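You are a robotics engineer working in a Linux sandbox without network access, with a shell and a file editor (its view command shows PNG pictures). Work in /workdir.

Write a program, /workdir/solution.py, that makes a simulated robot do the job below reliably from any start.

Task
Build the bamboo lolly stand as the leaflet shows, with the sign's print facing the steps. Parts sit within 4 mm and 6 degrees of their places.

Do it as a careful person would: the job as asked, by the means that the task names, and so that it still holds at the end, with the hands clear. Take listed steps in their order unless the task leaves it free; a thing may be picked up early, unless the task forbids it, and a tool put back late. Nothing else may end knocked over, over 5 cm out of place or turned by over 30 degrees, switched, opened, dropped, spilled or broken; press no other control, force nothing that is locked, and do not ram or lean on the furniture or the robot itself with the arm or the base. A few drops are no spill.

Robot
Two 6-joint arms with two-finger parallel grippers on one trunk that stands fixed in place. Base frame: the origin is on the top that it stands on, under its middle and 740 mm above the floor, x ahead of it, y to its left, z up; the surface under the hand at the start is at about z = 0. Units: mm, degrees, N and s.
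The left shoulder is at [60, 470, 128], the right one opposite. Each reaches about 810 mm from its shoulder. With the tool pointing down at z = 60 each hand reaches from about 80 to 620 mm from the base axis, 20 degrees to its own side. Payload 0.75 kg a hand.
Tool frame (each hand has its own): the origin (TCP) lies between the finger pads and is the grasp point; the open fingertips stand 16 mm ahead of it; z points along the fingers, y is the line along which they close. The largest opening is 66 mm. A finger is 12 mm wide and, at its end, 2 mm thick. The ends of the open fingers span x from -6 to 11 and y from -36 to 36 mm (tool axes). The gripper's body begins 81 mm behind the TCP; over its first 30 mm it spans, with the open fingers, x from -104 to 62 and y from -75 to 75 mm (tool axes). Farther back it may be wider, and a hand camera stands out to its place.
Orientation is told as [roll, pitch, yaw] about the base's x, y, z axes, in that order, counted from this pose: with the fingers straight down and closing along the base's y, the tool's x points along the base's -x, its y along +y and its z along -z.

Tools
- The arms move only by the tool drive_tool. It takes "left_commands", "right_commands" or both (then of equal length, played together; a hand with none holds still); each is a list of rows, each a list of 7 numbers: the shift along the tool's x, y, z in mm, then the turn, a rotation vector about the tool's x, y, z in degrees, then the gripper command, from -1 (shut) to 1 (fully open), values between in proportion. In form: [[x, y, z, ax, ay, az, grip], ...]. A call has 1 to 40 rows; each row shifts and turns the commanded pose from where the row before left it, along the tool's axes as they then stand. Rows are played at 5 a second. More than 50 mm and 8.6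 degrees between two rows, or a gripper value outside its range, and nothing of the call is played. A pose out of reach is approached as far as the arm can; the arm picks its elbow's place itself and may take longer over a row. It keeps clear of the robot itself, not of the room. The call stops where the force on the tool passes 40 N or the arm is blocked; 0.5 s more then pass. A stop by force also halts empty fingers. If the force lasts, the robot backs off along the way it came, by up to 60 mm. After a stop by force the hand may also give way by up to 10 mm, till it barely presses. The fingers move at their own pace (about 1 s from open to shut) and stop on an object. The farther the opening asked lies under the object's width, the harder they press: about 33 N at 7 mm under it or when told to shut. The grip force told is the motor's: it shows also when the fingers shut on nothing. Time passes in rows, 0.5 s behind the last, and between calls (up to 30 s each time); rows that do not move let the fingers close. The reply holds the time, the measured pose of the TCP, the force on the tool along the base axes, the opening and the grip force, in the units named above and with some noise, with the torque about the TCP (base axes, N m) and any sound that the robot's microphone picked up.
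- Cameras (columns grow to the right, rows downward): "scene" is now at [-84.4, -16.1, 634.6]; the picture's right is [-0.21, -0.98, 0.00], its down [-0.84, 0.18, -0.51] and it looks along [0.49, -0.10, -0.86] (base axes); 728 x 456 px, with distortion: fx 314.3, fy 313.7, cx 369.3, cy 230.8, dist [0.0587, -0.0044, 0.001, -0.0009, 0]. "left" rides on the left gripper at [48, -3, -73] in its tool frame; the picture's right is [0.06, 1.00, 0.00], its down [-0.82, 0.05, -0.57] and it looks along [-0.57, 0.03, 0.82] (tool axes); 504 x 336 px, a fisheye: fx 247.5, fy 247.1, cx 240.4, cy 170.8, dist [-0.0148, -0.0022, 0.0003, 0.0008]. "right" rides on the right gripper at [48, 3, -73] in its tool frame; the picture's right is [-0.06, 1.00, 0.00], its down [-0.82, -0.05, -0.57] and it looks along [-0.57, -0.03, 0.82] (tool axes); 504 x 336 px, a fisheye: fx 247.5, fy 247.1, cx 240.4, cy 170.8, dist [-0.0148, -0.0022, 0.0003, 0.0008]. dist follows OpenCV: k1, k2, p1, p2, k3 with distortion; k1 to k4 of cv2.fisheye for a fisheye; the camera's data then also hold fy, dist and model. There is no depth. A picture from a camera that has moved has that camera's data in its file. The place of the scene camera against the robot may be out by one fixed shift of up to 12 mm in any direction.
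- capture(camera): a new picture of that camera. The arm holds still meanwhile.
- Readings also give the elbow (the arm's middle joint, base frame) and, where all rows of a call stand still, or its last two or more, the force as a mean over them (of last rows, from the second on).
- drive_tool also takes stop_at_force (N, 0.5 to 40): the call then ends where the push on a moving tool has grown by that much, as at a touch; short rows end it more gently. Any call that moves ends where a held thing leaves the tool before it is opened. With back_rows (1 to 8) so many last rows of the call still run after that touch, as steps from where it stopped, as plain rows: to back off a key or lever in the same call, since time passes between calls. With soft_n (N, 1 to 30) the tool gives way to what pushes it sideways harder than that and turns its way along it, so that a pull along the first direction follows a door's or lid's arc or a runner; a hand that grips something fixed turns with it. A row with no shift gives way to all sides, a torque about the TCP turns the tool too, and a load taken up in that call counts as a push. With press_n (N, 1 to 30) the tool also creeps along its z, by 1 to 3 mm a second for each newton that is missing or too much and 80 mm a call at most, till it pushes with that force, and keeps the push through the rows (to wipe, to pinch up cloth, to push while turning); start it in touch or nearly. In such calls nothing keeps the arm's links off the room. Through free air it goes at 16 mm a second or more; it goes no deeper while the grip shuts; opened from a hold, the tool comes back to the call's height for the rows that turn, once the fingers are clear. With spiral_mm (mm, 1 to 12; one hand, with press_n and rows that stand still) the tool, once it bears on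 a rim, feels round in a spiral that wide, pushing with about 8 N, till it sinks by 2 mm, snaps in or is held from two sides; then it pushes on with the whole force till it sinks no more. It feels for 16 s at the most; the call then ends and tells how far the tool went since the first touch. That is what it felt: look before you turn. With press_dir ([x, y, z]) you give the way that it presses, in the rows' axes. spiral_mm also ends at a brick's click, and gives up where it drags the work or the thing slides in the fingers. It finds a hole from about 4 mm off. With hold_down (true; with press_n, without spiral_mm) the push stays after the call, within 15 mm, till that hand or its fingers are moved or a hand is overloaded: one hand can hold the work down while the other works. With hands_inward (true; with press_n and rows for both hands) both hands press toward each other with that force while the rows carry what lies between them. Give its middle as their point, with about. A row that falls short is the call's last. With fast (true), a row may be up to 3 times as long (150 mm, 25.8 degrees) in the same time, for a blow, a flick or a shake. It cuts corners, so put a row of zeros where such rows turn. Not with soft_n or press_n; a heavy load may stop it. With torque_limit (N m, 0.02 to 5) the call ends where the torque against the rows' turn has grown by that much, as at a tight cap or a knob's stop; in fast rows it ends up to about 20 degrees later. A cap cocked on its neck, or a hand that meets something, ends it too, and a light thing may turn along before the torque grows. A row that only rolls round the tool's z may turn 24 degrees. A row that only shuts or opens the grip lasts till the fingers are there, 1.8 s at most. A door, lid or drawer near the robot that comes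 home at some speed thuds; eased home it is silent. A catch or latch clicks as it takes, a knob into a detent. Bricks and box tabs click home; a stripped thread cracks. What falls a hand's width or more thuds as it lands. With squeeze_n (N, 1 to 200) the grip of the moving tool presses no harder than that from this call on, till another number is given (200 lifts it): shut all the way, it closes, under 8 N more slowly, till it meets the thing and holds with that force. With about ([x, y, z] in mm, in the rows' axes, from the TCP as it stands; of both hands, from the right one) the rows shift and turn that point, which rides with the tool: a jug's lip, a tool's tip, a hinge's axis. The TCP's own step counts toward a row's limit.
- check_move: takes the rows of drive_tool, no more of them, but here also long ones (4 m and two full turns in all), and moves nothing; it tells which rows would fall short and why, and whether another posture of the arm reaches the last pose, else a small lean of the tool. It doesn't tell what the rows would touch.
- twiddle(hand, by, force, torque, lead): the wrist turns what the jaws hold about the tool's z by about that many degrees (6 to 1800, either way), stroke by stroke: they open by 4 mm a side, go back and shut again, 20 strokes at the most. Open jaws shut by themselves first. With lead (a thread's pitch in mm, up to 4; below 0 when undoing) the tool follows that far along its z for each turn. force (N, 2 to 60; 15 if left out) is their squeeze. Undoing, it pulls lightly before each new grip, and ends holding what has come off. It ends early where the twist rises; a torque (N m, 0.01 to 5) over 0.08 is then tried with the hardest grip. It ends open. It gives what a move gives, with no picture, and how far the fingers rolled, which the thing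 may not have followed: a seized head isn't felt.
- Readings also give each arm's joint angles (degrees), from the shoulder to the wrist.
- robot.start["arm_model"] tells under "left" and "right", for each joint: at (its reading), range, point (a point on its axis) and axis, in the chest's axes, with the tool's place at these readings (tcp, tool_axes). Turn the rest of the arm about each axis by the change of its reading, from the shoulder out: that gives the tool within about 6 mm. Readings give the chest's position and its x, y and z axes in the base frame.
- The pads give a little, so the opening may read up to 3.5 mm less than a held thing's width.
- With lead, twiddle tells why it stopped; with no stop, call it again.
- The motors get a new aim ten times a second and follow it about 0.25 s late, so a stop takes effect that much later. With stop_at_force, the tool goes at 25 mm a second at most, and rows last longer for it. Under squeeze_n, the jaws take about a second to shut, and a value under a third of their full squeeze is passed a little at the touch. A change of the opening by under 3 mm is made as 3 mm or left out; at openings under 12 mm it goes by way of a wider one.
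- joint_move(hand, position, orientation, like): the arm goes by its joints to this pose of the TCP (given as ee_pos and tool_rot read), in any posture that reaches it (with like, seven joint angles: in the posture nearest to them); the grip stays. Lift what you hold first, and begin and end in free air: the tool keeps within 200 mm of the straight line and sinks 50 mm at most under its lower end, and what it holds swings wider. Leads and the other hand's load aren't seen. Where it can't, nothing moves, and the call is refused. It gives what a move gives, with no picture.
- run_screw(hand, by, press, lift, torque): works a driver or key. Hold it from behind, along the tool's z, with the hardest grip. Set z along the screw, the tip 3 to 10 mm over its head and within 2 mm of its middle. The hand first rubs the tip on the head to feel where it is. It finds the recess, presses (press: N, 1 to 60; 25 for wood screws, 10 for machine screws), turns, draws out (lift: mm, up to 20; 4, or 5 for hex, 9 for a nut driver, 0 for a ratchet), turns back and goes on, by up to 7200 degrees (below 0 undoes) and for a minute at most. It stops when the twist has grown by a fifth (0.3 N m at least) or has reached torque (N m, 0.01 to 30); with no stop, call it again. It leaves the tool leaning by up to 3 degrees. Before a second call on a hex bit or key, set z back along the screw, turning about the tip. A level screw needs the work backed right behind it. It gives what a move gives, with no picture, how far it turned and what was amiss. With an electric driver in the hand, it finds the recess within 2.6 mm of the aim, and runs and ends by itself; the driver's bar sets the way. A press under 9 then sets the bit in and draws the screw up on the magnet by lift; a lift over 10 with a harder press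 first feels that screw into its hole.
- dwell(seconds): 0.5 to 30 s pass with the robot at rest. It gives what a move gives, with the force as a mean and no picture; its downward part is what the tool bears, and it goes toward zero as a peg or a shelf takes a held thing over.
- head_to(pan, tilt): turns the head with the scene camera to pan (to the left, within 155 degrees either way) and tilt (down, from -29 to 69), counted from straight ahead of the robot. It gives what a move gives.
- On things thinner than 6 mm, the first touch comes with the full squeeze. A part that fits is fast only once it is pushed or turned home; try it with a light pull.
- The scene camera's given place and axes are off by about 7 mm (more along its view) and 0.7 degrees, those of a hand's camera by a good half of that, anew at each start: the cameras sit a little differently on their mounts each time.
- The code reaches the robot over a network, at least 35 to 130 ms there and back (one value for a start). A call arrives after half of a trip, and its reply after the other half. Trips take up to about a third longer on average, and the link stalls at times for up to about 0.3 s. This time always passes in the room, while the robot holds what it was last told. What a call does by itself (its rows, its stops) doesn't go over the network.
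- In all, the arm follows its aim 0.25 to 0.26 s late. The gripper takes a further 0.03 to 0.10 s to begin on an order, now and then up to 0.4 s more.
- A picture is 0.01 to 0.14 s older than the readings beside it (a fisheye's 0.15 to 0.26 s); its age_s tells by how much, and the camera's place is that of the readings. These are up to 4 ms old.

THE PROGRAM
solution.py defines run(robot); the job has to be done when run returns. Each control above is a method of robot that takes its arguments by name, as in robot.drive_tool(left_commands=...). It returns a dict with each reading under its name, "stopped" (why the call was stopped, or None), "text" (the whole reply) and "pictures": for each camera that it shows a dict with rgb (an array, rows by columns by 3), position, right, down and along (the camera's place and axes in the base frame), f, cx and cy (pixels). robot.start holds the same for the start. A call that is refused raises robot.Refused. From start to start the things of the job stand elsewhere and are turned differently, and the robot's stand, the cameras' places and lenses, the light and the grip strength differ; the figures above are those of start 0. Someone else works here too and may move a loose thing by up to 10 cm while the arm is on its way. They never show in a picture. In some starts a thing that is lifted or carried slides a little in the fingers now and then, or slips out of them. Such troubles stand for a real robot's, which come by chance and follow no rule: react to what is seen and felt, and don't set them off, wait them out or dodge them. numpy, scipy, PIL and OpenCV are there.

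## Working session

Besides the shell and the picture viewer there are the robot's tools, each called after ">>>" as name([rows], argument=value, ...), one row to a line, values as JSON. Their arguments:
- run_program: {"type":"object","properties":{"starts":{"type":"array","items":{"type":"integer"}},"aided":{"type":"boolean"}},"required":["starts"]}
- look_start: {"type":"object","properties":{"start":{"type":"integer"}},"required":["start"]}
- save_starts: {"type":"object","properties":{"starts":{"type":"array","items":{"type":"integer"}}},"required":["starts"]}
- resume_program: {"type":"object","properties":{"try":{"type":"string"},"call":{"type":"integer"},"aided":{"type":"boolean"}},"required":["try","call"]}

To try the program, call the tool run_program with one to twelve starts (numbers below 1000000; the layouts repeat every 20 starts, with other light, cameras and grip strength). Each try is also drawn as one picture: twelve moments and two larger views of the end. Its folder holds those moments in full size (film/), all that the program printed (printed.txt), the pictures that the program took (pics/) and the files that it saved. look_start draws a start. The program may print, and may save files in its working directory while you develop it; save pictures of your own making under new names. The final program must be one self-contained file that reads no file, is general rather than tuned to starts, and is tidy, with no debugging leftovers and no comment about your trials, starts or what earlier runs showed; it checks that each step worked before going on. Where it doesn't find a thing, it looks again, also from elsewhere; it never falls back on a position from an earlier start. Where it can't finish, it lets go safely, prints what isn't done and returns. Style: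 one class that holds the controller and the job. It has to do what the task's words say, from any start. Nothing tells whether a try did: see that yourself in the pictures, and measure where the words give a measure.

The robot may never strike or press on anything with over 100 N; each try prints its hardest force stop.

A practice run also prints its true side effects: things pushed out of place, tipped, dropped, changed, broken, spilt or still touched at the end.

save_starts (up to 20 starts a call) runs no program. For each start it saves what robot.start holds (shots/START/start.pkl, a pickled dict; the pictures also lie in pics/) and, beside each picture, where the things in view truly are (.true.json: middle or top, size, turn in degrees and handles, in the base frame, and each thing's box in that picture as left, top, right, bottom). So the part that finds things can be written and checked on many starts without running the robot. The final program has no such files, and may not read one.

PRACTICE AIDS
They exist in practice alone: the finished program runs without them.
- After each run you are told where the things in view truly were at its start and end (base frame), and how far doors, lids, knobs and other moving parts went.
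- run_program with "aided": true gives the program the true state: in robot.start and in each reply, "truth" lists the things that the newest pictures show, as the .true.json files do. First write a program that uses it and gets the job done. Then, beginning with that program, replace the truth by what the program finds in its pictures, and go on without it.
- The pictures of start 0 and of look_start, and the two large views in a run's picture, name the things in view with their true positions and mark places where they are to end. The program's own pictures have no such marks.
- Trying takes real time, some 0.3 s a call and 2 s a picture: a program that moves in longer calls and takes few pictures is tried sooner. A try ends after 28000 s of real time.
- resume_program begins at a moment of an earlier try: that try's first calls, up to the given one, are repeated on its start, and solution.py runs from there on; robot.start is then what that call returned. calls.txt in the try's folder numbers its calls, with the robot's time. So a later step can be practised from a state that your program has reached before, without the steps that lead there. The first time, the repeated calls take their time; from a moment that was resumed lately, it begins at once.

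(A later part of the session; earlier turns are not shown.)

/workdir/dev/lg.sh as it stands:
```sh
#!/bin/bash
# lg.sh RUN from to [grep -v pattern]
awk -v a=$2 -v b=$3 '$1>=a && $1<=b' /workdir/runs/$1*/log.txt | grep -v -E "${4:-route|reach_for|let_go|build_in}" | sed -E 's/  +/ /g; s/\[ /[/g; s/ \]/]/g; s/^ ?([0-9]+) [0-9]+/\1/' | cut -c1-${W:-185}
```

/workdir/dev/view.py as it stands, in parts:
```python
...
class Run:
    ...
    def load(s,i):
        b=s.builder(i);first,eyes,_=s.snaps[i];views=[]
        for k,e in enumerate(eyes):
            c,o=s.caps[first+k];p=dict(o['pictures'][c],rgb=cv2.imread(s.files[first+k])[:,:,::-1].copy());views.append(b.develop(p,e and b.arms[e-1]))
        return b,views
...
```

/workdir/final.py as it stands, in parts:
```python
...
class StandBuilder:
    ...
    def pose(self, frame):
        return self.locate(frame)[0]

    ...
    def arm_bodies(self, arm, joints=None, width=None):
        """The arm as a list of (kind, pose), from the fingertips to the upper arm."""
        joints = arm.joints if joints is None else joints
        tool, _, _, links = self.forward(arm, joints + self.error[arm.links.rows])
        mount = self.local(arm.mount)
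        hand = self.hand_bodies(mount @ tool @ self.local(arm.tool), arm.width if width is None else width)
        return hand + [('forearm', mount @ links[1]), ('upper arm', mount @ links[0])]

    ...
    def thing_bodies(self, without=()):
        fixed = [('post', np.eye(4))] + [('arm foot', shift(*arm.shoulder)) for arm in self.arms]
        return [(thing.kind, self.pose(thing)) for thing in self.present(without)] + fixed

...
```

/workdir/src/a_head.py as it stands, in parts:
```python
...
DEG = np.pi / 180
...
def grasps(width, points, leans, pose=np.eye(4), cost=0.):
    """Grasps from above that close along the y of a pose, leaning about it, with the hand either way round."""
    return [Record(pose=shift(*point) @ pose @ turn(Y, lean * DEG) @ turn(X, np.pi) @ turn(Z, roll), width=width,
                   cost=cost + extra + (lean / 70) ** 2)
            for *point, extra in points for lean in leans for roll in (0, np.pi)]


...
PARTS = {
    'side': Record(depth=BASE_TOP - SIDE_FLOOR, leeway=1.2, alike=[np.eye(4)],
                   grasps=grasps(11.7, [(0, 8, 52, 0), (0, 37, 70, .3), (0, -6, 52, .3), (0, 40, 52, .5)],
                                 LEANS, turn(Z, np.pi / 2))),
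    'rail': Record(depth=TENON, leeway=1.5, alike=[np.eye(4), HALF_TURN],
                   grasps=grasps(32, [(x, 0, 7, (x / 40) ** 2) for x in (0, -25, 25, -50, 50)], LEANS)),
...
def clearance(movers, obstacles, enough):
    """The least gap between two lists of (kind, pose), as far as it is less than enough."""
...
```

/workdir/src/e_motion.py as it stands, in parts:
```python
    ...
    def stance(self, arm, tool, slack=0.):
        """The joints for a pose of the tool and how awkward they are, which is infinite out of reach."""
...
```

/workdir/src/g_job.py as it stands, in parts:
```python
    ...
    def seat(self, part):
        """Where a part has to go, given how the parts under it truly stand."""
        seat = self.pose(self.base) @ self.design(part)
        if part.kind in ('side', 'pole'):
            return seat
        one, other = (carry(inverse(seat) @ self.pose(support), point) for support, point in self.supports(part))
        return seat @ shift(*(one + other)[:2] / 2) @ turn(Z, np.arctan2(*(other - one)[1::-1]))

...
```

```bash
cd /workdir/dev; cat > t21.py <<'E'
from view import *
R=Run('013_start4');b,v=R.load(12);part=b.parts[1];print(part.place,b.seat(part)[:3,3],b.pose(b.parts[0])[:3,3])
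ob=b.thing_bodies([part])
for arm in b.arms:
  for g in PARTS['side'].grasps[6:12]:
    tool=b.seat(part)@g.pose;q,c=b.stance(arm,tool)
    print(arm.name,(q/DEG).round(),round(c,1),[(k,o,int(x)) for k,T in b.arm_bodies(arm,q,36) for o,U in ob for x in [clearance([(k,T)],[(o,U)],15)] if x<15])
E
python3 t21.py; cd ..; dev/lg.sh 013_start0 395 500 | tail -42
```

```text
-1.0 [255.88  37.6    8.  ] [419.77  85.9    7.6 ]
left [-66.  37.  68.   2.  91.   2.] 0.0 []
left [ -65.   37.   67.    2.   91. -178.] inf []
left [-65.  27.  84.  -0.  70.   3.] 0.0 []
left [ -65.   27.   84.   -0.   69. -177.] inf []
left [-64.  19.  99.  -3.  48.   6.] 0.0 []
left [ -64.   19.   99.   -4.   48. -174.] inf []
right [ 68.  36.  71.   9.  58. 138.] 0.3 []
right [ 67.  36.  71.   9.  58. -42.] 0.0 []
right [ 71.  45.  53.  -2.  78. 146.] 0.8 []
right [ 71.  45.  53.  -2.  78. -34.] 0.5 []
right [ 74.  66.  13. -11. 109. 146.] inf []
right [ 74.  66.  14. -11. 109. -34.] inf []
397 78.0R[raB:87 si7:81] 78.1S[raB:49 si7:99]
398 move r [2.6 -7.9 -32.3] err [-0.1 0. 0.3] [-0.1 0.4 1.5]
401 79.0R[raB:95 si7:97] 79.1S[raB:49 si7:96]
402 move r [2. -6.4 -24.3] err [-0. 0.1 -0.2] [-1. -0.3 0.]
404 80.0R[si7:98]
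405 grip r 0 11.2
406 move r [0. 0. 45.] err [-0. -0.2 0.2] [0.6 -0.6 -1.1]
409 81.0R[] 81.1S[]
409 plan si7 right (0,0,39 l15-) 0.0 None
409 put_in right si7
414 82.0R[si7:63] 82.1S[ba:85 si7:92] si7[-0.3 -1.2 -8.4 -0.8 0.6 0.2] miss [1.5 -1.2 39.5 1.2 -1.2 36.7] sd1.01
419 83.0L[ba:92 si7:85] 83.1R[si7:90] 83.2S[ba:85 si7:94] si7[-0.4 0.2 -0.6 0. -0.3 -0.1] miss [1.1 -1.4 37. 0.8 -1.5 34.5] sd0.55
420 move r [-0.1 0.9 -4.7] err [-0. 0.2 -0.1] [-0.4 -0.4 -1.2]
425 84.0L[ba:71 si7:93] 84.1R[si7:88] 84.2S[ba:86 si7:97] miss [-0.2 -0.4 29.8 -0.6 -0.4 29.3] sd0.48
426 move r [0.3 0.2 -7.5] err [0.1 0.2 -0.5] [0.6 -0.2 -1.5]
430 85.0L[ba:75 po6:57 si7:86] 85.1R[si7:67] 85.2S[ba:86 si7:93] miss [1. -0.2 20.7 -0. -0.3 20.3] sd0.45
431 move r [-0.5 0.2 -1.5] err [0.1 0.1 0.7] [0.4 -0.4 -0.7]
435 86.0L[ba:79 po6:58 si7:88] 86.1R[si7:88] 86.2S[ba:86 si7:93] miss [-0.7 -0.5 18.5 1.2 -0.4 18.3] sd0.43
436 move r [-0.4 0.4 -1.9] err [0. 0.1 0.1] [0. -0.4 1.1]
440 87.0L[ba:75 si7:94] 87.1R[si7:93] 87.2S[ba:86 si7:91] miss [-0.4 -0.5 17.5 -0.3 -0.5 17.2] sd0.42
441 move r [0.3 0.4 -12.4] err [0.1 -0.1 -0.1] [-0. 0.1 0.5]
442 move r [0. -0.1 -10.5] err [0.1 -0.7 -0.3] [0.1 2. 6.2]
446 88.0L[ba:75 si7:94] 88.1R[si7:87] 88.2S[ba:91 si7:94] si7[-0.7 0.2 -0.5 0.3 0.8 -0.1] miss [0.4 1.7 1. -0. 1.7 0.6] sd0.47
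447 grip r 36 35.2
448 move r [0.4 -14.3 53.1] err [0.1 -0.1 -0.3] [0.8 1.4 1.2]
452 89.0L[ba:91 si7:95] 89.1R[ba:99 si7:85] 89.2S[ba:91 si7:95] si7[-1.6 0.2 -0. 0.3 0. -0.1]
454 truth ba [321.0, -57.0, 12.0] 93.0 0 est-true [5. 3.9 -0.]
454 truth poB [341.0, 281.0, 8.0] -90.0 0 est-true [4.3 3.1 0.]
454 truth raB [359.0, -379.0, 12.0] -79.0 0 est-true [4.1 2.7 -0.]
454 truth si0 [345.0, -140.0, 60.0] 93.0 0 est-true [4. 3.2 -0.5]
454 truth si1 [336.0, 30.0, 60.0] 93.0 0 est-true [4.2 3. -0.3]
454 truth ra2 [378.0, -54.0, 53.0] -87.0 0 est-true [4. 3.6 -0.4]
454 truth ra3 [341.0, -55.0, 78.0] -87.0 0 est-true [3.7 3.2 -0.4]
454 truth ra4 [303.0, -57.0, 103.0] -87.0 0 est-true [4.3 3.8 -0.3]
454 truth po5 [263.0, -160.0, 83.0] 149.0 0 est-true [3.5 2.8 -0.7]
454 truth po6 [252.0, 40.0, 83.0] -91.0 0 est-true [3.8 4. -0.7]
454 truth si7 [258.0, -59.0, 182.0] 93.0 0 est-true [3.4 2.6 -0.2]
```

View /workdir/runs/013_start0/film.png

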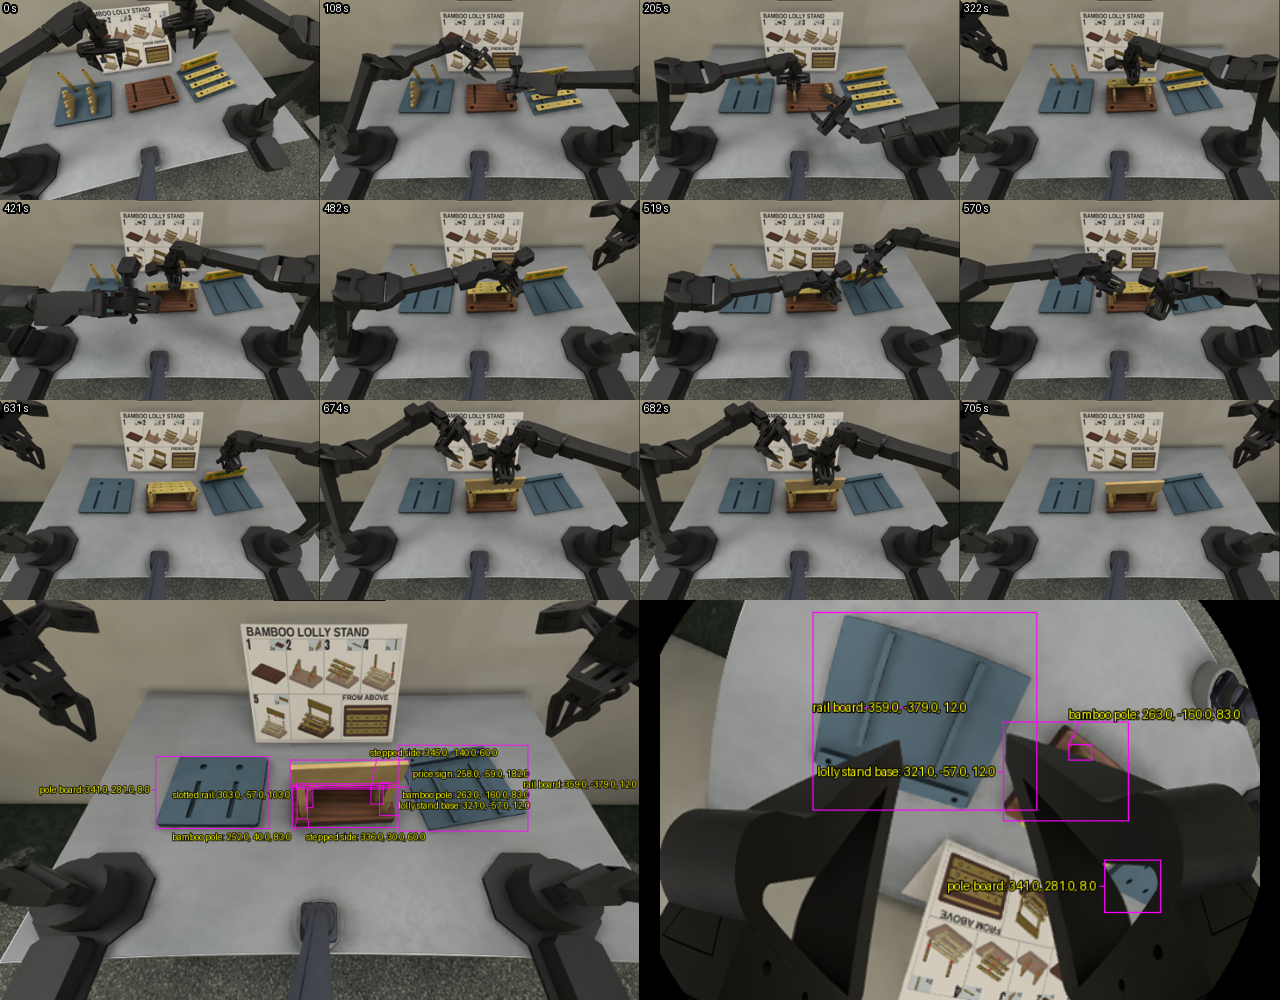

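```bash
cd /workdir; grep -n -E "follow|->|raB\[|!!|XX" runs/013_start12/log.txt runs/013_start0/log.txt | sed -E 's/  +/ /g' | cut -c11-200; dev/lg.sh 013_start12 236 275 | cut -c1-150; grep -n -B1 -A7 "put_in left po5" runs/013_start12/log.txt | sed -E 's/  +/ /g' | cut -c1-120
```

```text
tart12/log.txt:8: 11 13 1.0L[ba:81 poB:99 si0:86 si1:98 po5:79 po6:72] 1.1R[ba:99 raB:73 ra2:99 ra3:99 ra4:99 si7:89] 1.2S[ba:95 poB:96 raB:79 si0:99 si1:87 ra2:98 ra3:99 ra4:99 po5:93 po6:9
tart12/log.txt:97: 160 220 30.0R[raB:68 ra2:98] 30.1S[ra2:99] raB[ 0.7 -0.2 0. 0. 0. 0.1]
tart12/log.txt:129: 210 292 40.0R[raB:78 ra3:98] 40.1S[ra3:99] raB[ 0.2 8.5 -0. 0. -0. 0.2]
tart12/log.txt:131: 214 295 41.0R[raB:66 ra3:98] 41.1S[ra3:99] raB[ 0. 0.6 -0. 0. -0. -0. ]
tart12/log.txt:163: 267 383 51.0R[raB:51 ra4:98] 51.1S[raB:99 ra4:98] raB[ 0.1 2.7 -0. 0. -0. 0.3]
tart0/log.txt:8: 11 14 1.0L[poB:89 si0:98 si1:94 po5:89 po6:71] 1.1R[ba:91 raB:77 ra2:99 ra3:98 ra4:98 si7:93] 1.2S[ba:99 poB:97 raB:79 si0:96 si1:95 ra2:99 ra3:99 ra4:98 po5:94 po6:94 si7:9
239 46.0L[ba:81 ra3:81] 46.1R[ba:80 ra3:91] 46.2S[ba:79] miss [1.6 -1.4 35.9 1.7 -1.7 36.7] sd0.47
240 move r [-1.7 1.5 -13.8] err [-0.2 -0.1 0.2] [2.5 0.1 -0.5]
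244 47.0L[ba:79 ra3:98] 47.1R[ba:85 ra3:91] 47.2S[ba:80] miss [2.1 0.2 22.2 2.4 -0.6 21.5] sd0.37
245 move r [-2.2 0.2 -2.4] err [0. 0.2 0.3] [0.2 0.2 2.3]
249 48.0L[ba:79 ra3:98] 48.1R[ba:82 ra3:98] 48.2S[ba:80] miss [-0.4 0.2 21.6 -0.5 0.4 22.1] sd0.37
250 move r [0.4 -0.3 -16.4] err [0.3 -0.2 -0.4] [-0.1 -1. -0.1]
251 move r [0.1 1. -10.4] err [0.4 0.4 -0.4] [1.3 0.4 5.4]
255 49.0L[ba:74 ra3:99] 49.1R[ba:89 ra3:85] 49.2S[ba:91] ra3[0. -0.2 0.5 -1. 0.7 0.1] miss [1.4 -0.1 1. 0.9 1.3 0.9] sd0.37
256 grip r 56 56.2
257 move r [-26.3 -9.9 47.3] err [0.4 0.2 -0.1] [0.8 -0.3 2.3]
261 50.0L[ba:86 ra3:98] 50.1R[ba:86 ra3:92] 50.2S[ba:90] ra3[-1.1 0.2 -0.2 0.2 -0. -0.1]
261 plan ra4 right (-50,0,7 l15+) 5.0 None
261 pick ra4
267 51.0R[raB:51 ra4:98] 51.1S[raB:99 ra4:98] raB[0.1 2.7 -0. 0. -0. 0.3]
268 move r [-0.4 7.2 -30.7] err [-0. -0.1 -0.1] [0.9 -0.6 1.3]
271 52.0R[raB:73 ra4:98] 52.1S[raB:99 ra4:98]
272 move r [-0.8 7.1 -23.8] err [-0.2 -0.2 -0.4] [0.2 -0.2 0.7]
274 53.0R[ra4:96]
275 grip r 0 31.1
203- 330 484 plan po5 left (0,-1,110 l15-) 0.0 None
204: 330 484 put_in left po5
205- 330 484 route l 2 [-44. 11. 89. 0. 66. -4.]
206- 334 490 65.0L[ba:75 si0:45 po5:61] 65.1S[ba:91] miss [ 2. -0. 53.7] sd0.51
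207- 334 490 route r 1 [63. 21. 63. 7. 70. 41.]
208- 339 497 66.0R[ba:98 po5:71] 66.1L[ba:72 si0:45 po5:61] 66.2S[ba:92] po5[ 0. -0. 0. 0. -0. -1.1] miss [ 2.9 -1.5 54.
209- 340 499 move l [ -2. 1.2 -20.4] err [ 0.1 -0. 0.3] [ 0.5 -1.1 -0.7]
210- 340 499 route r 4 [ 42. 23. 94. 88. 36. 117.]
211- 346 514 67.0R[ba:89 po5:86] 67.1L[ba:75 si0:52 po5:62] 67.2S[ba:90] po5[-0.1 -0.5 0.1 -0.2 -0. -0.6] miss [-1.2 0.2
```

```bash
cd /workdir; dev/lg.sh 013_start12 155 215 'XXX' | grep -E -A9 "pick ra2" | cut -c1-150;  dev/lg.sh 013_start12 165 180 'XXX' | cut -c1-150 | tail -12; cd dev; python3 view.py 013_start12 67.0:5:4 66.0:5:4 30.0:10:1.3 5.1:10:3.3 50.2:10:3.3 40.0:10:1.3 both=1
```

```text
155 pick ra2
155 route l 2 [-23. -24. 96. -1. 109. 10.]
156 reach_for right ra2
156 route r 2 [53. 5. 115. -9. 71. -32.]
160 30.0R[raB:68 ra2:98] 30.1S[ra2:99] raB[0.7 -0.2 0. 0. 0. 0.1]
161 move r [0. -8.6 -28.9] err [0. 0.1 -0.5] [-0.8 -0.1 -0.1]
164 31.0R[raB:78 ra2:98] 31.1S[ra2:99]
165 move r [0.9 -5.2 -22.8] err [0.1 -0.1 0.5] [0.4 -0.7 -0.5]
167 32.0R[ra2:98]
168 grip r 0 31.1
165 move r [0.9 -5.2 -22.8] err [0.1 -0.1 0.5] [0.4 -0.7 -0.5]
167 32.0R[ra2:98]
168 grip r 0 31.1
169 move r [0. 0. 45.] err [0.2 -0.3 0.3] [-0.4 -0.6 1.5]
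172 33.0R[raB:38 ra3:0 ra4:24] 33.1S[si7:58]
172 plan ra2 right (0,0,6 l15+) 0.0 None
172 put_in right ra2
172 route r 3 [63. 34. 65. -10. 70. -129.]
177 34.0R[ba:78 raB:47 si1:58 ra2:82 ra4:30] 34.1S[ba:92 ra3:15] ra2[-0. -0. -0. -0.8 0. 0.] miss [0.7 2.5 48.5 0.8 2.1 48.5] sd1.49
177 route l 1 [-31. -17. 134. -58. 40. 90.]
67.0 b:89 pb:91 rb:-- s:82 s:-- r:80 r:98 r:97 p:86 p:99 s:-- F:0.98
66.0 b:98 pb:98 rb:-- s:-- s:-- r:99 r:95 r:88 p:71 p:-- s:-- F:0.9
30.0 b:91 pb:-- rb:68 s:-- s:-- r:98 r:98 r:98 p:-- p:-- s:-- F:0.74
5.1 b:94 pb:94 rb:79 s:83 s:-- r:98 r:91 r:98 p:-- p:-- s:99
50.2 b:90 pb:96 rb:-- s:91 s:90 r:-- r:-- r:-- p:87 p:94 s:--
40.0 b:-- pb:-- rb:78 s:-- s:-- r:-- r:98 r:97 p:-- p:-- s:-- F:0.9
```

View /workdir/dev/m1.png

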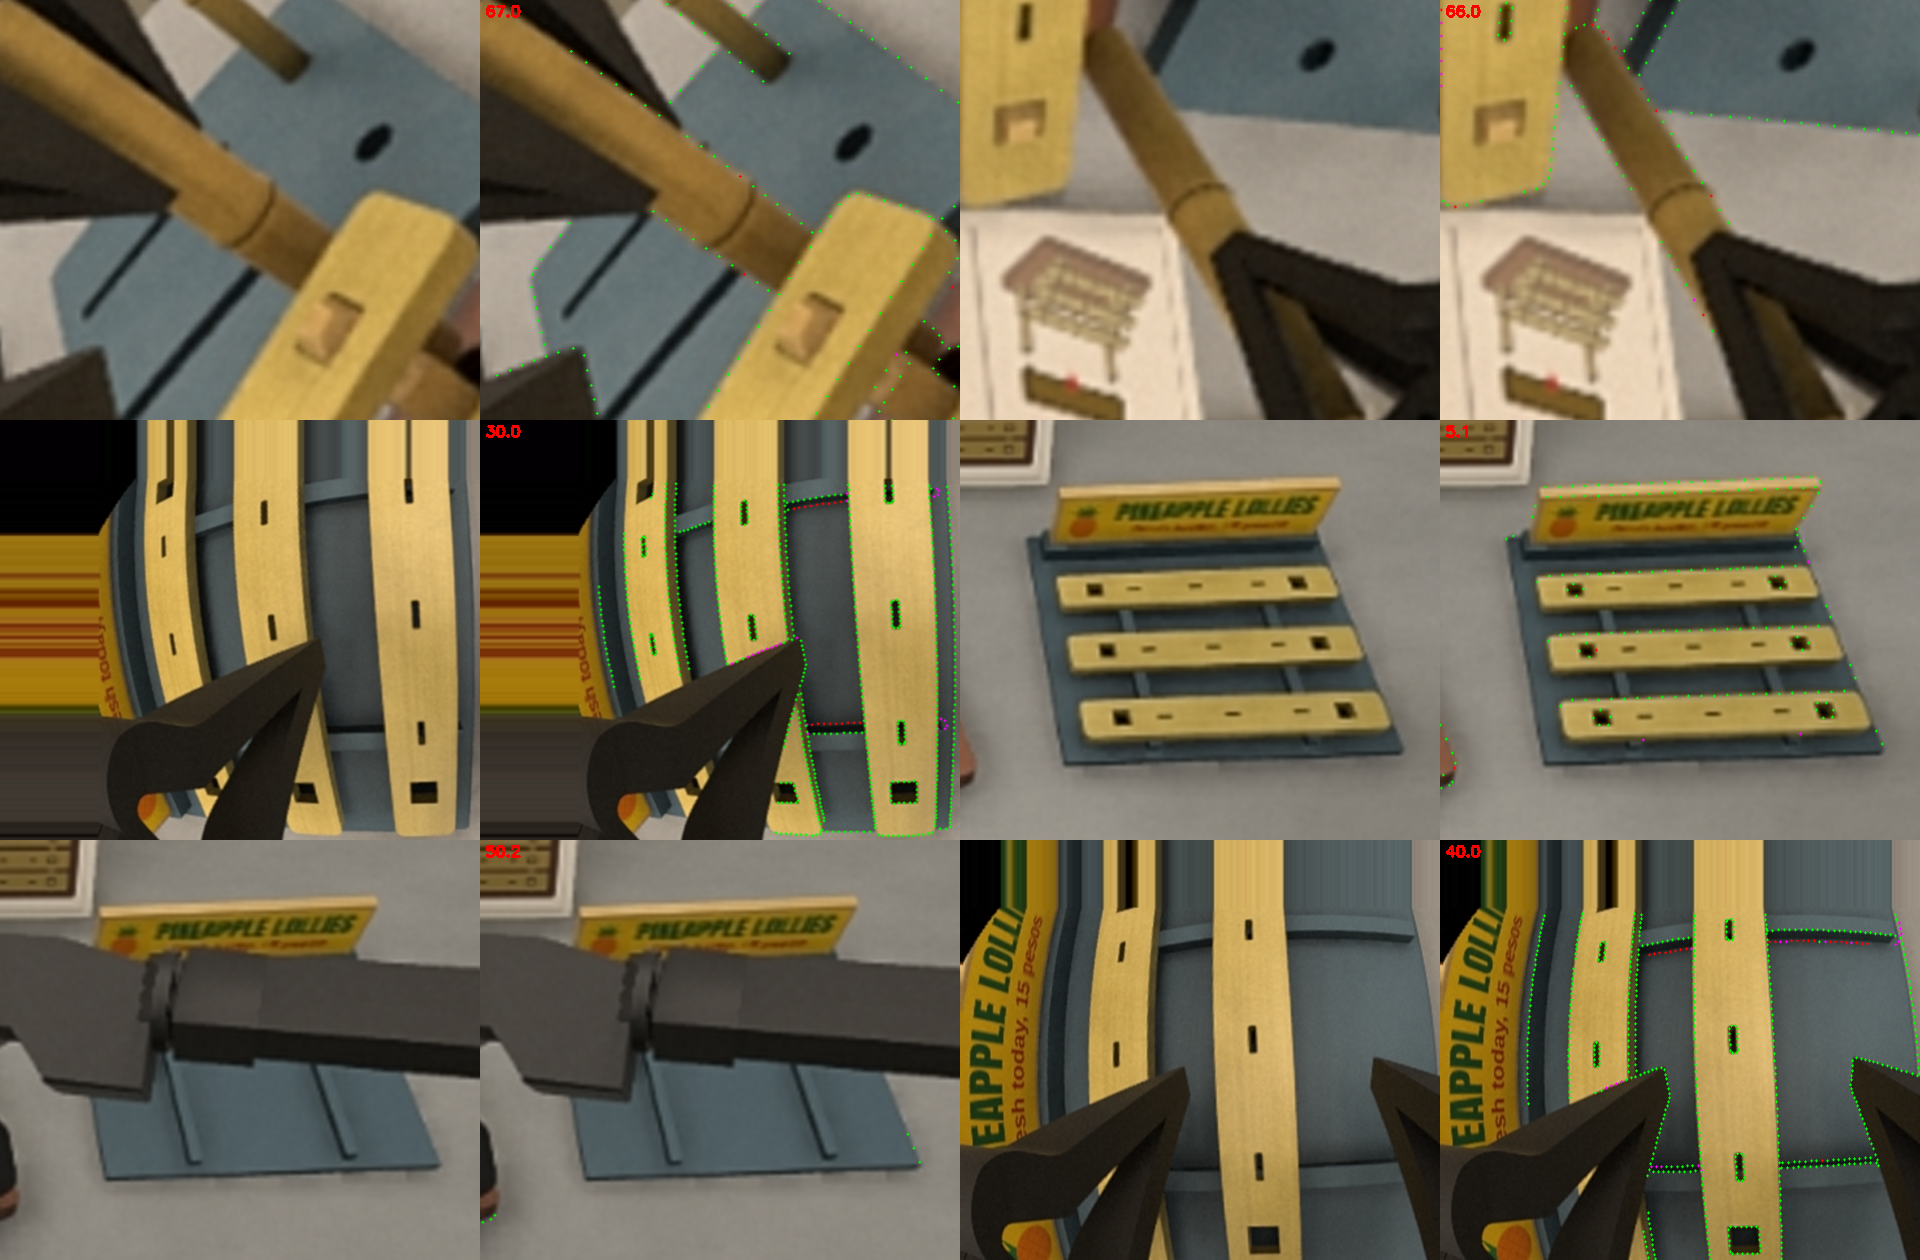

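```bash
cd /workdir && cat build.sh && wc -l src/*.py && ls
```

```text
#!/bin/bash
cd /workdir; cat src/*.py > final.py
if [ "$1" = final ]; then cp final.py solution.py; else
(cat final.py; echo "TRACED='survey search pick pass_over put_in let_go reach_for build_in recover'.split()"; cat dev/wrap.py; [ -n "$1" ] && cat $1) > solution.py; fi
python3 -m py_compile solution.py && wc -l final.py
  347 src/a_head.py
  170 src/b_state.py
  234 src/c_vision.py
  101 src/d_search.py
  152 src/e_motion.py
  141 src/f_plan.py
  197 src/g_job.py
 1342 total
__pycache__
build.sh
dev
final.py
pics
runs
shots
solution.py
src
start0
```

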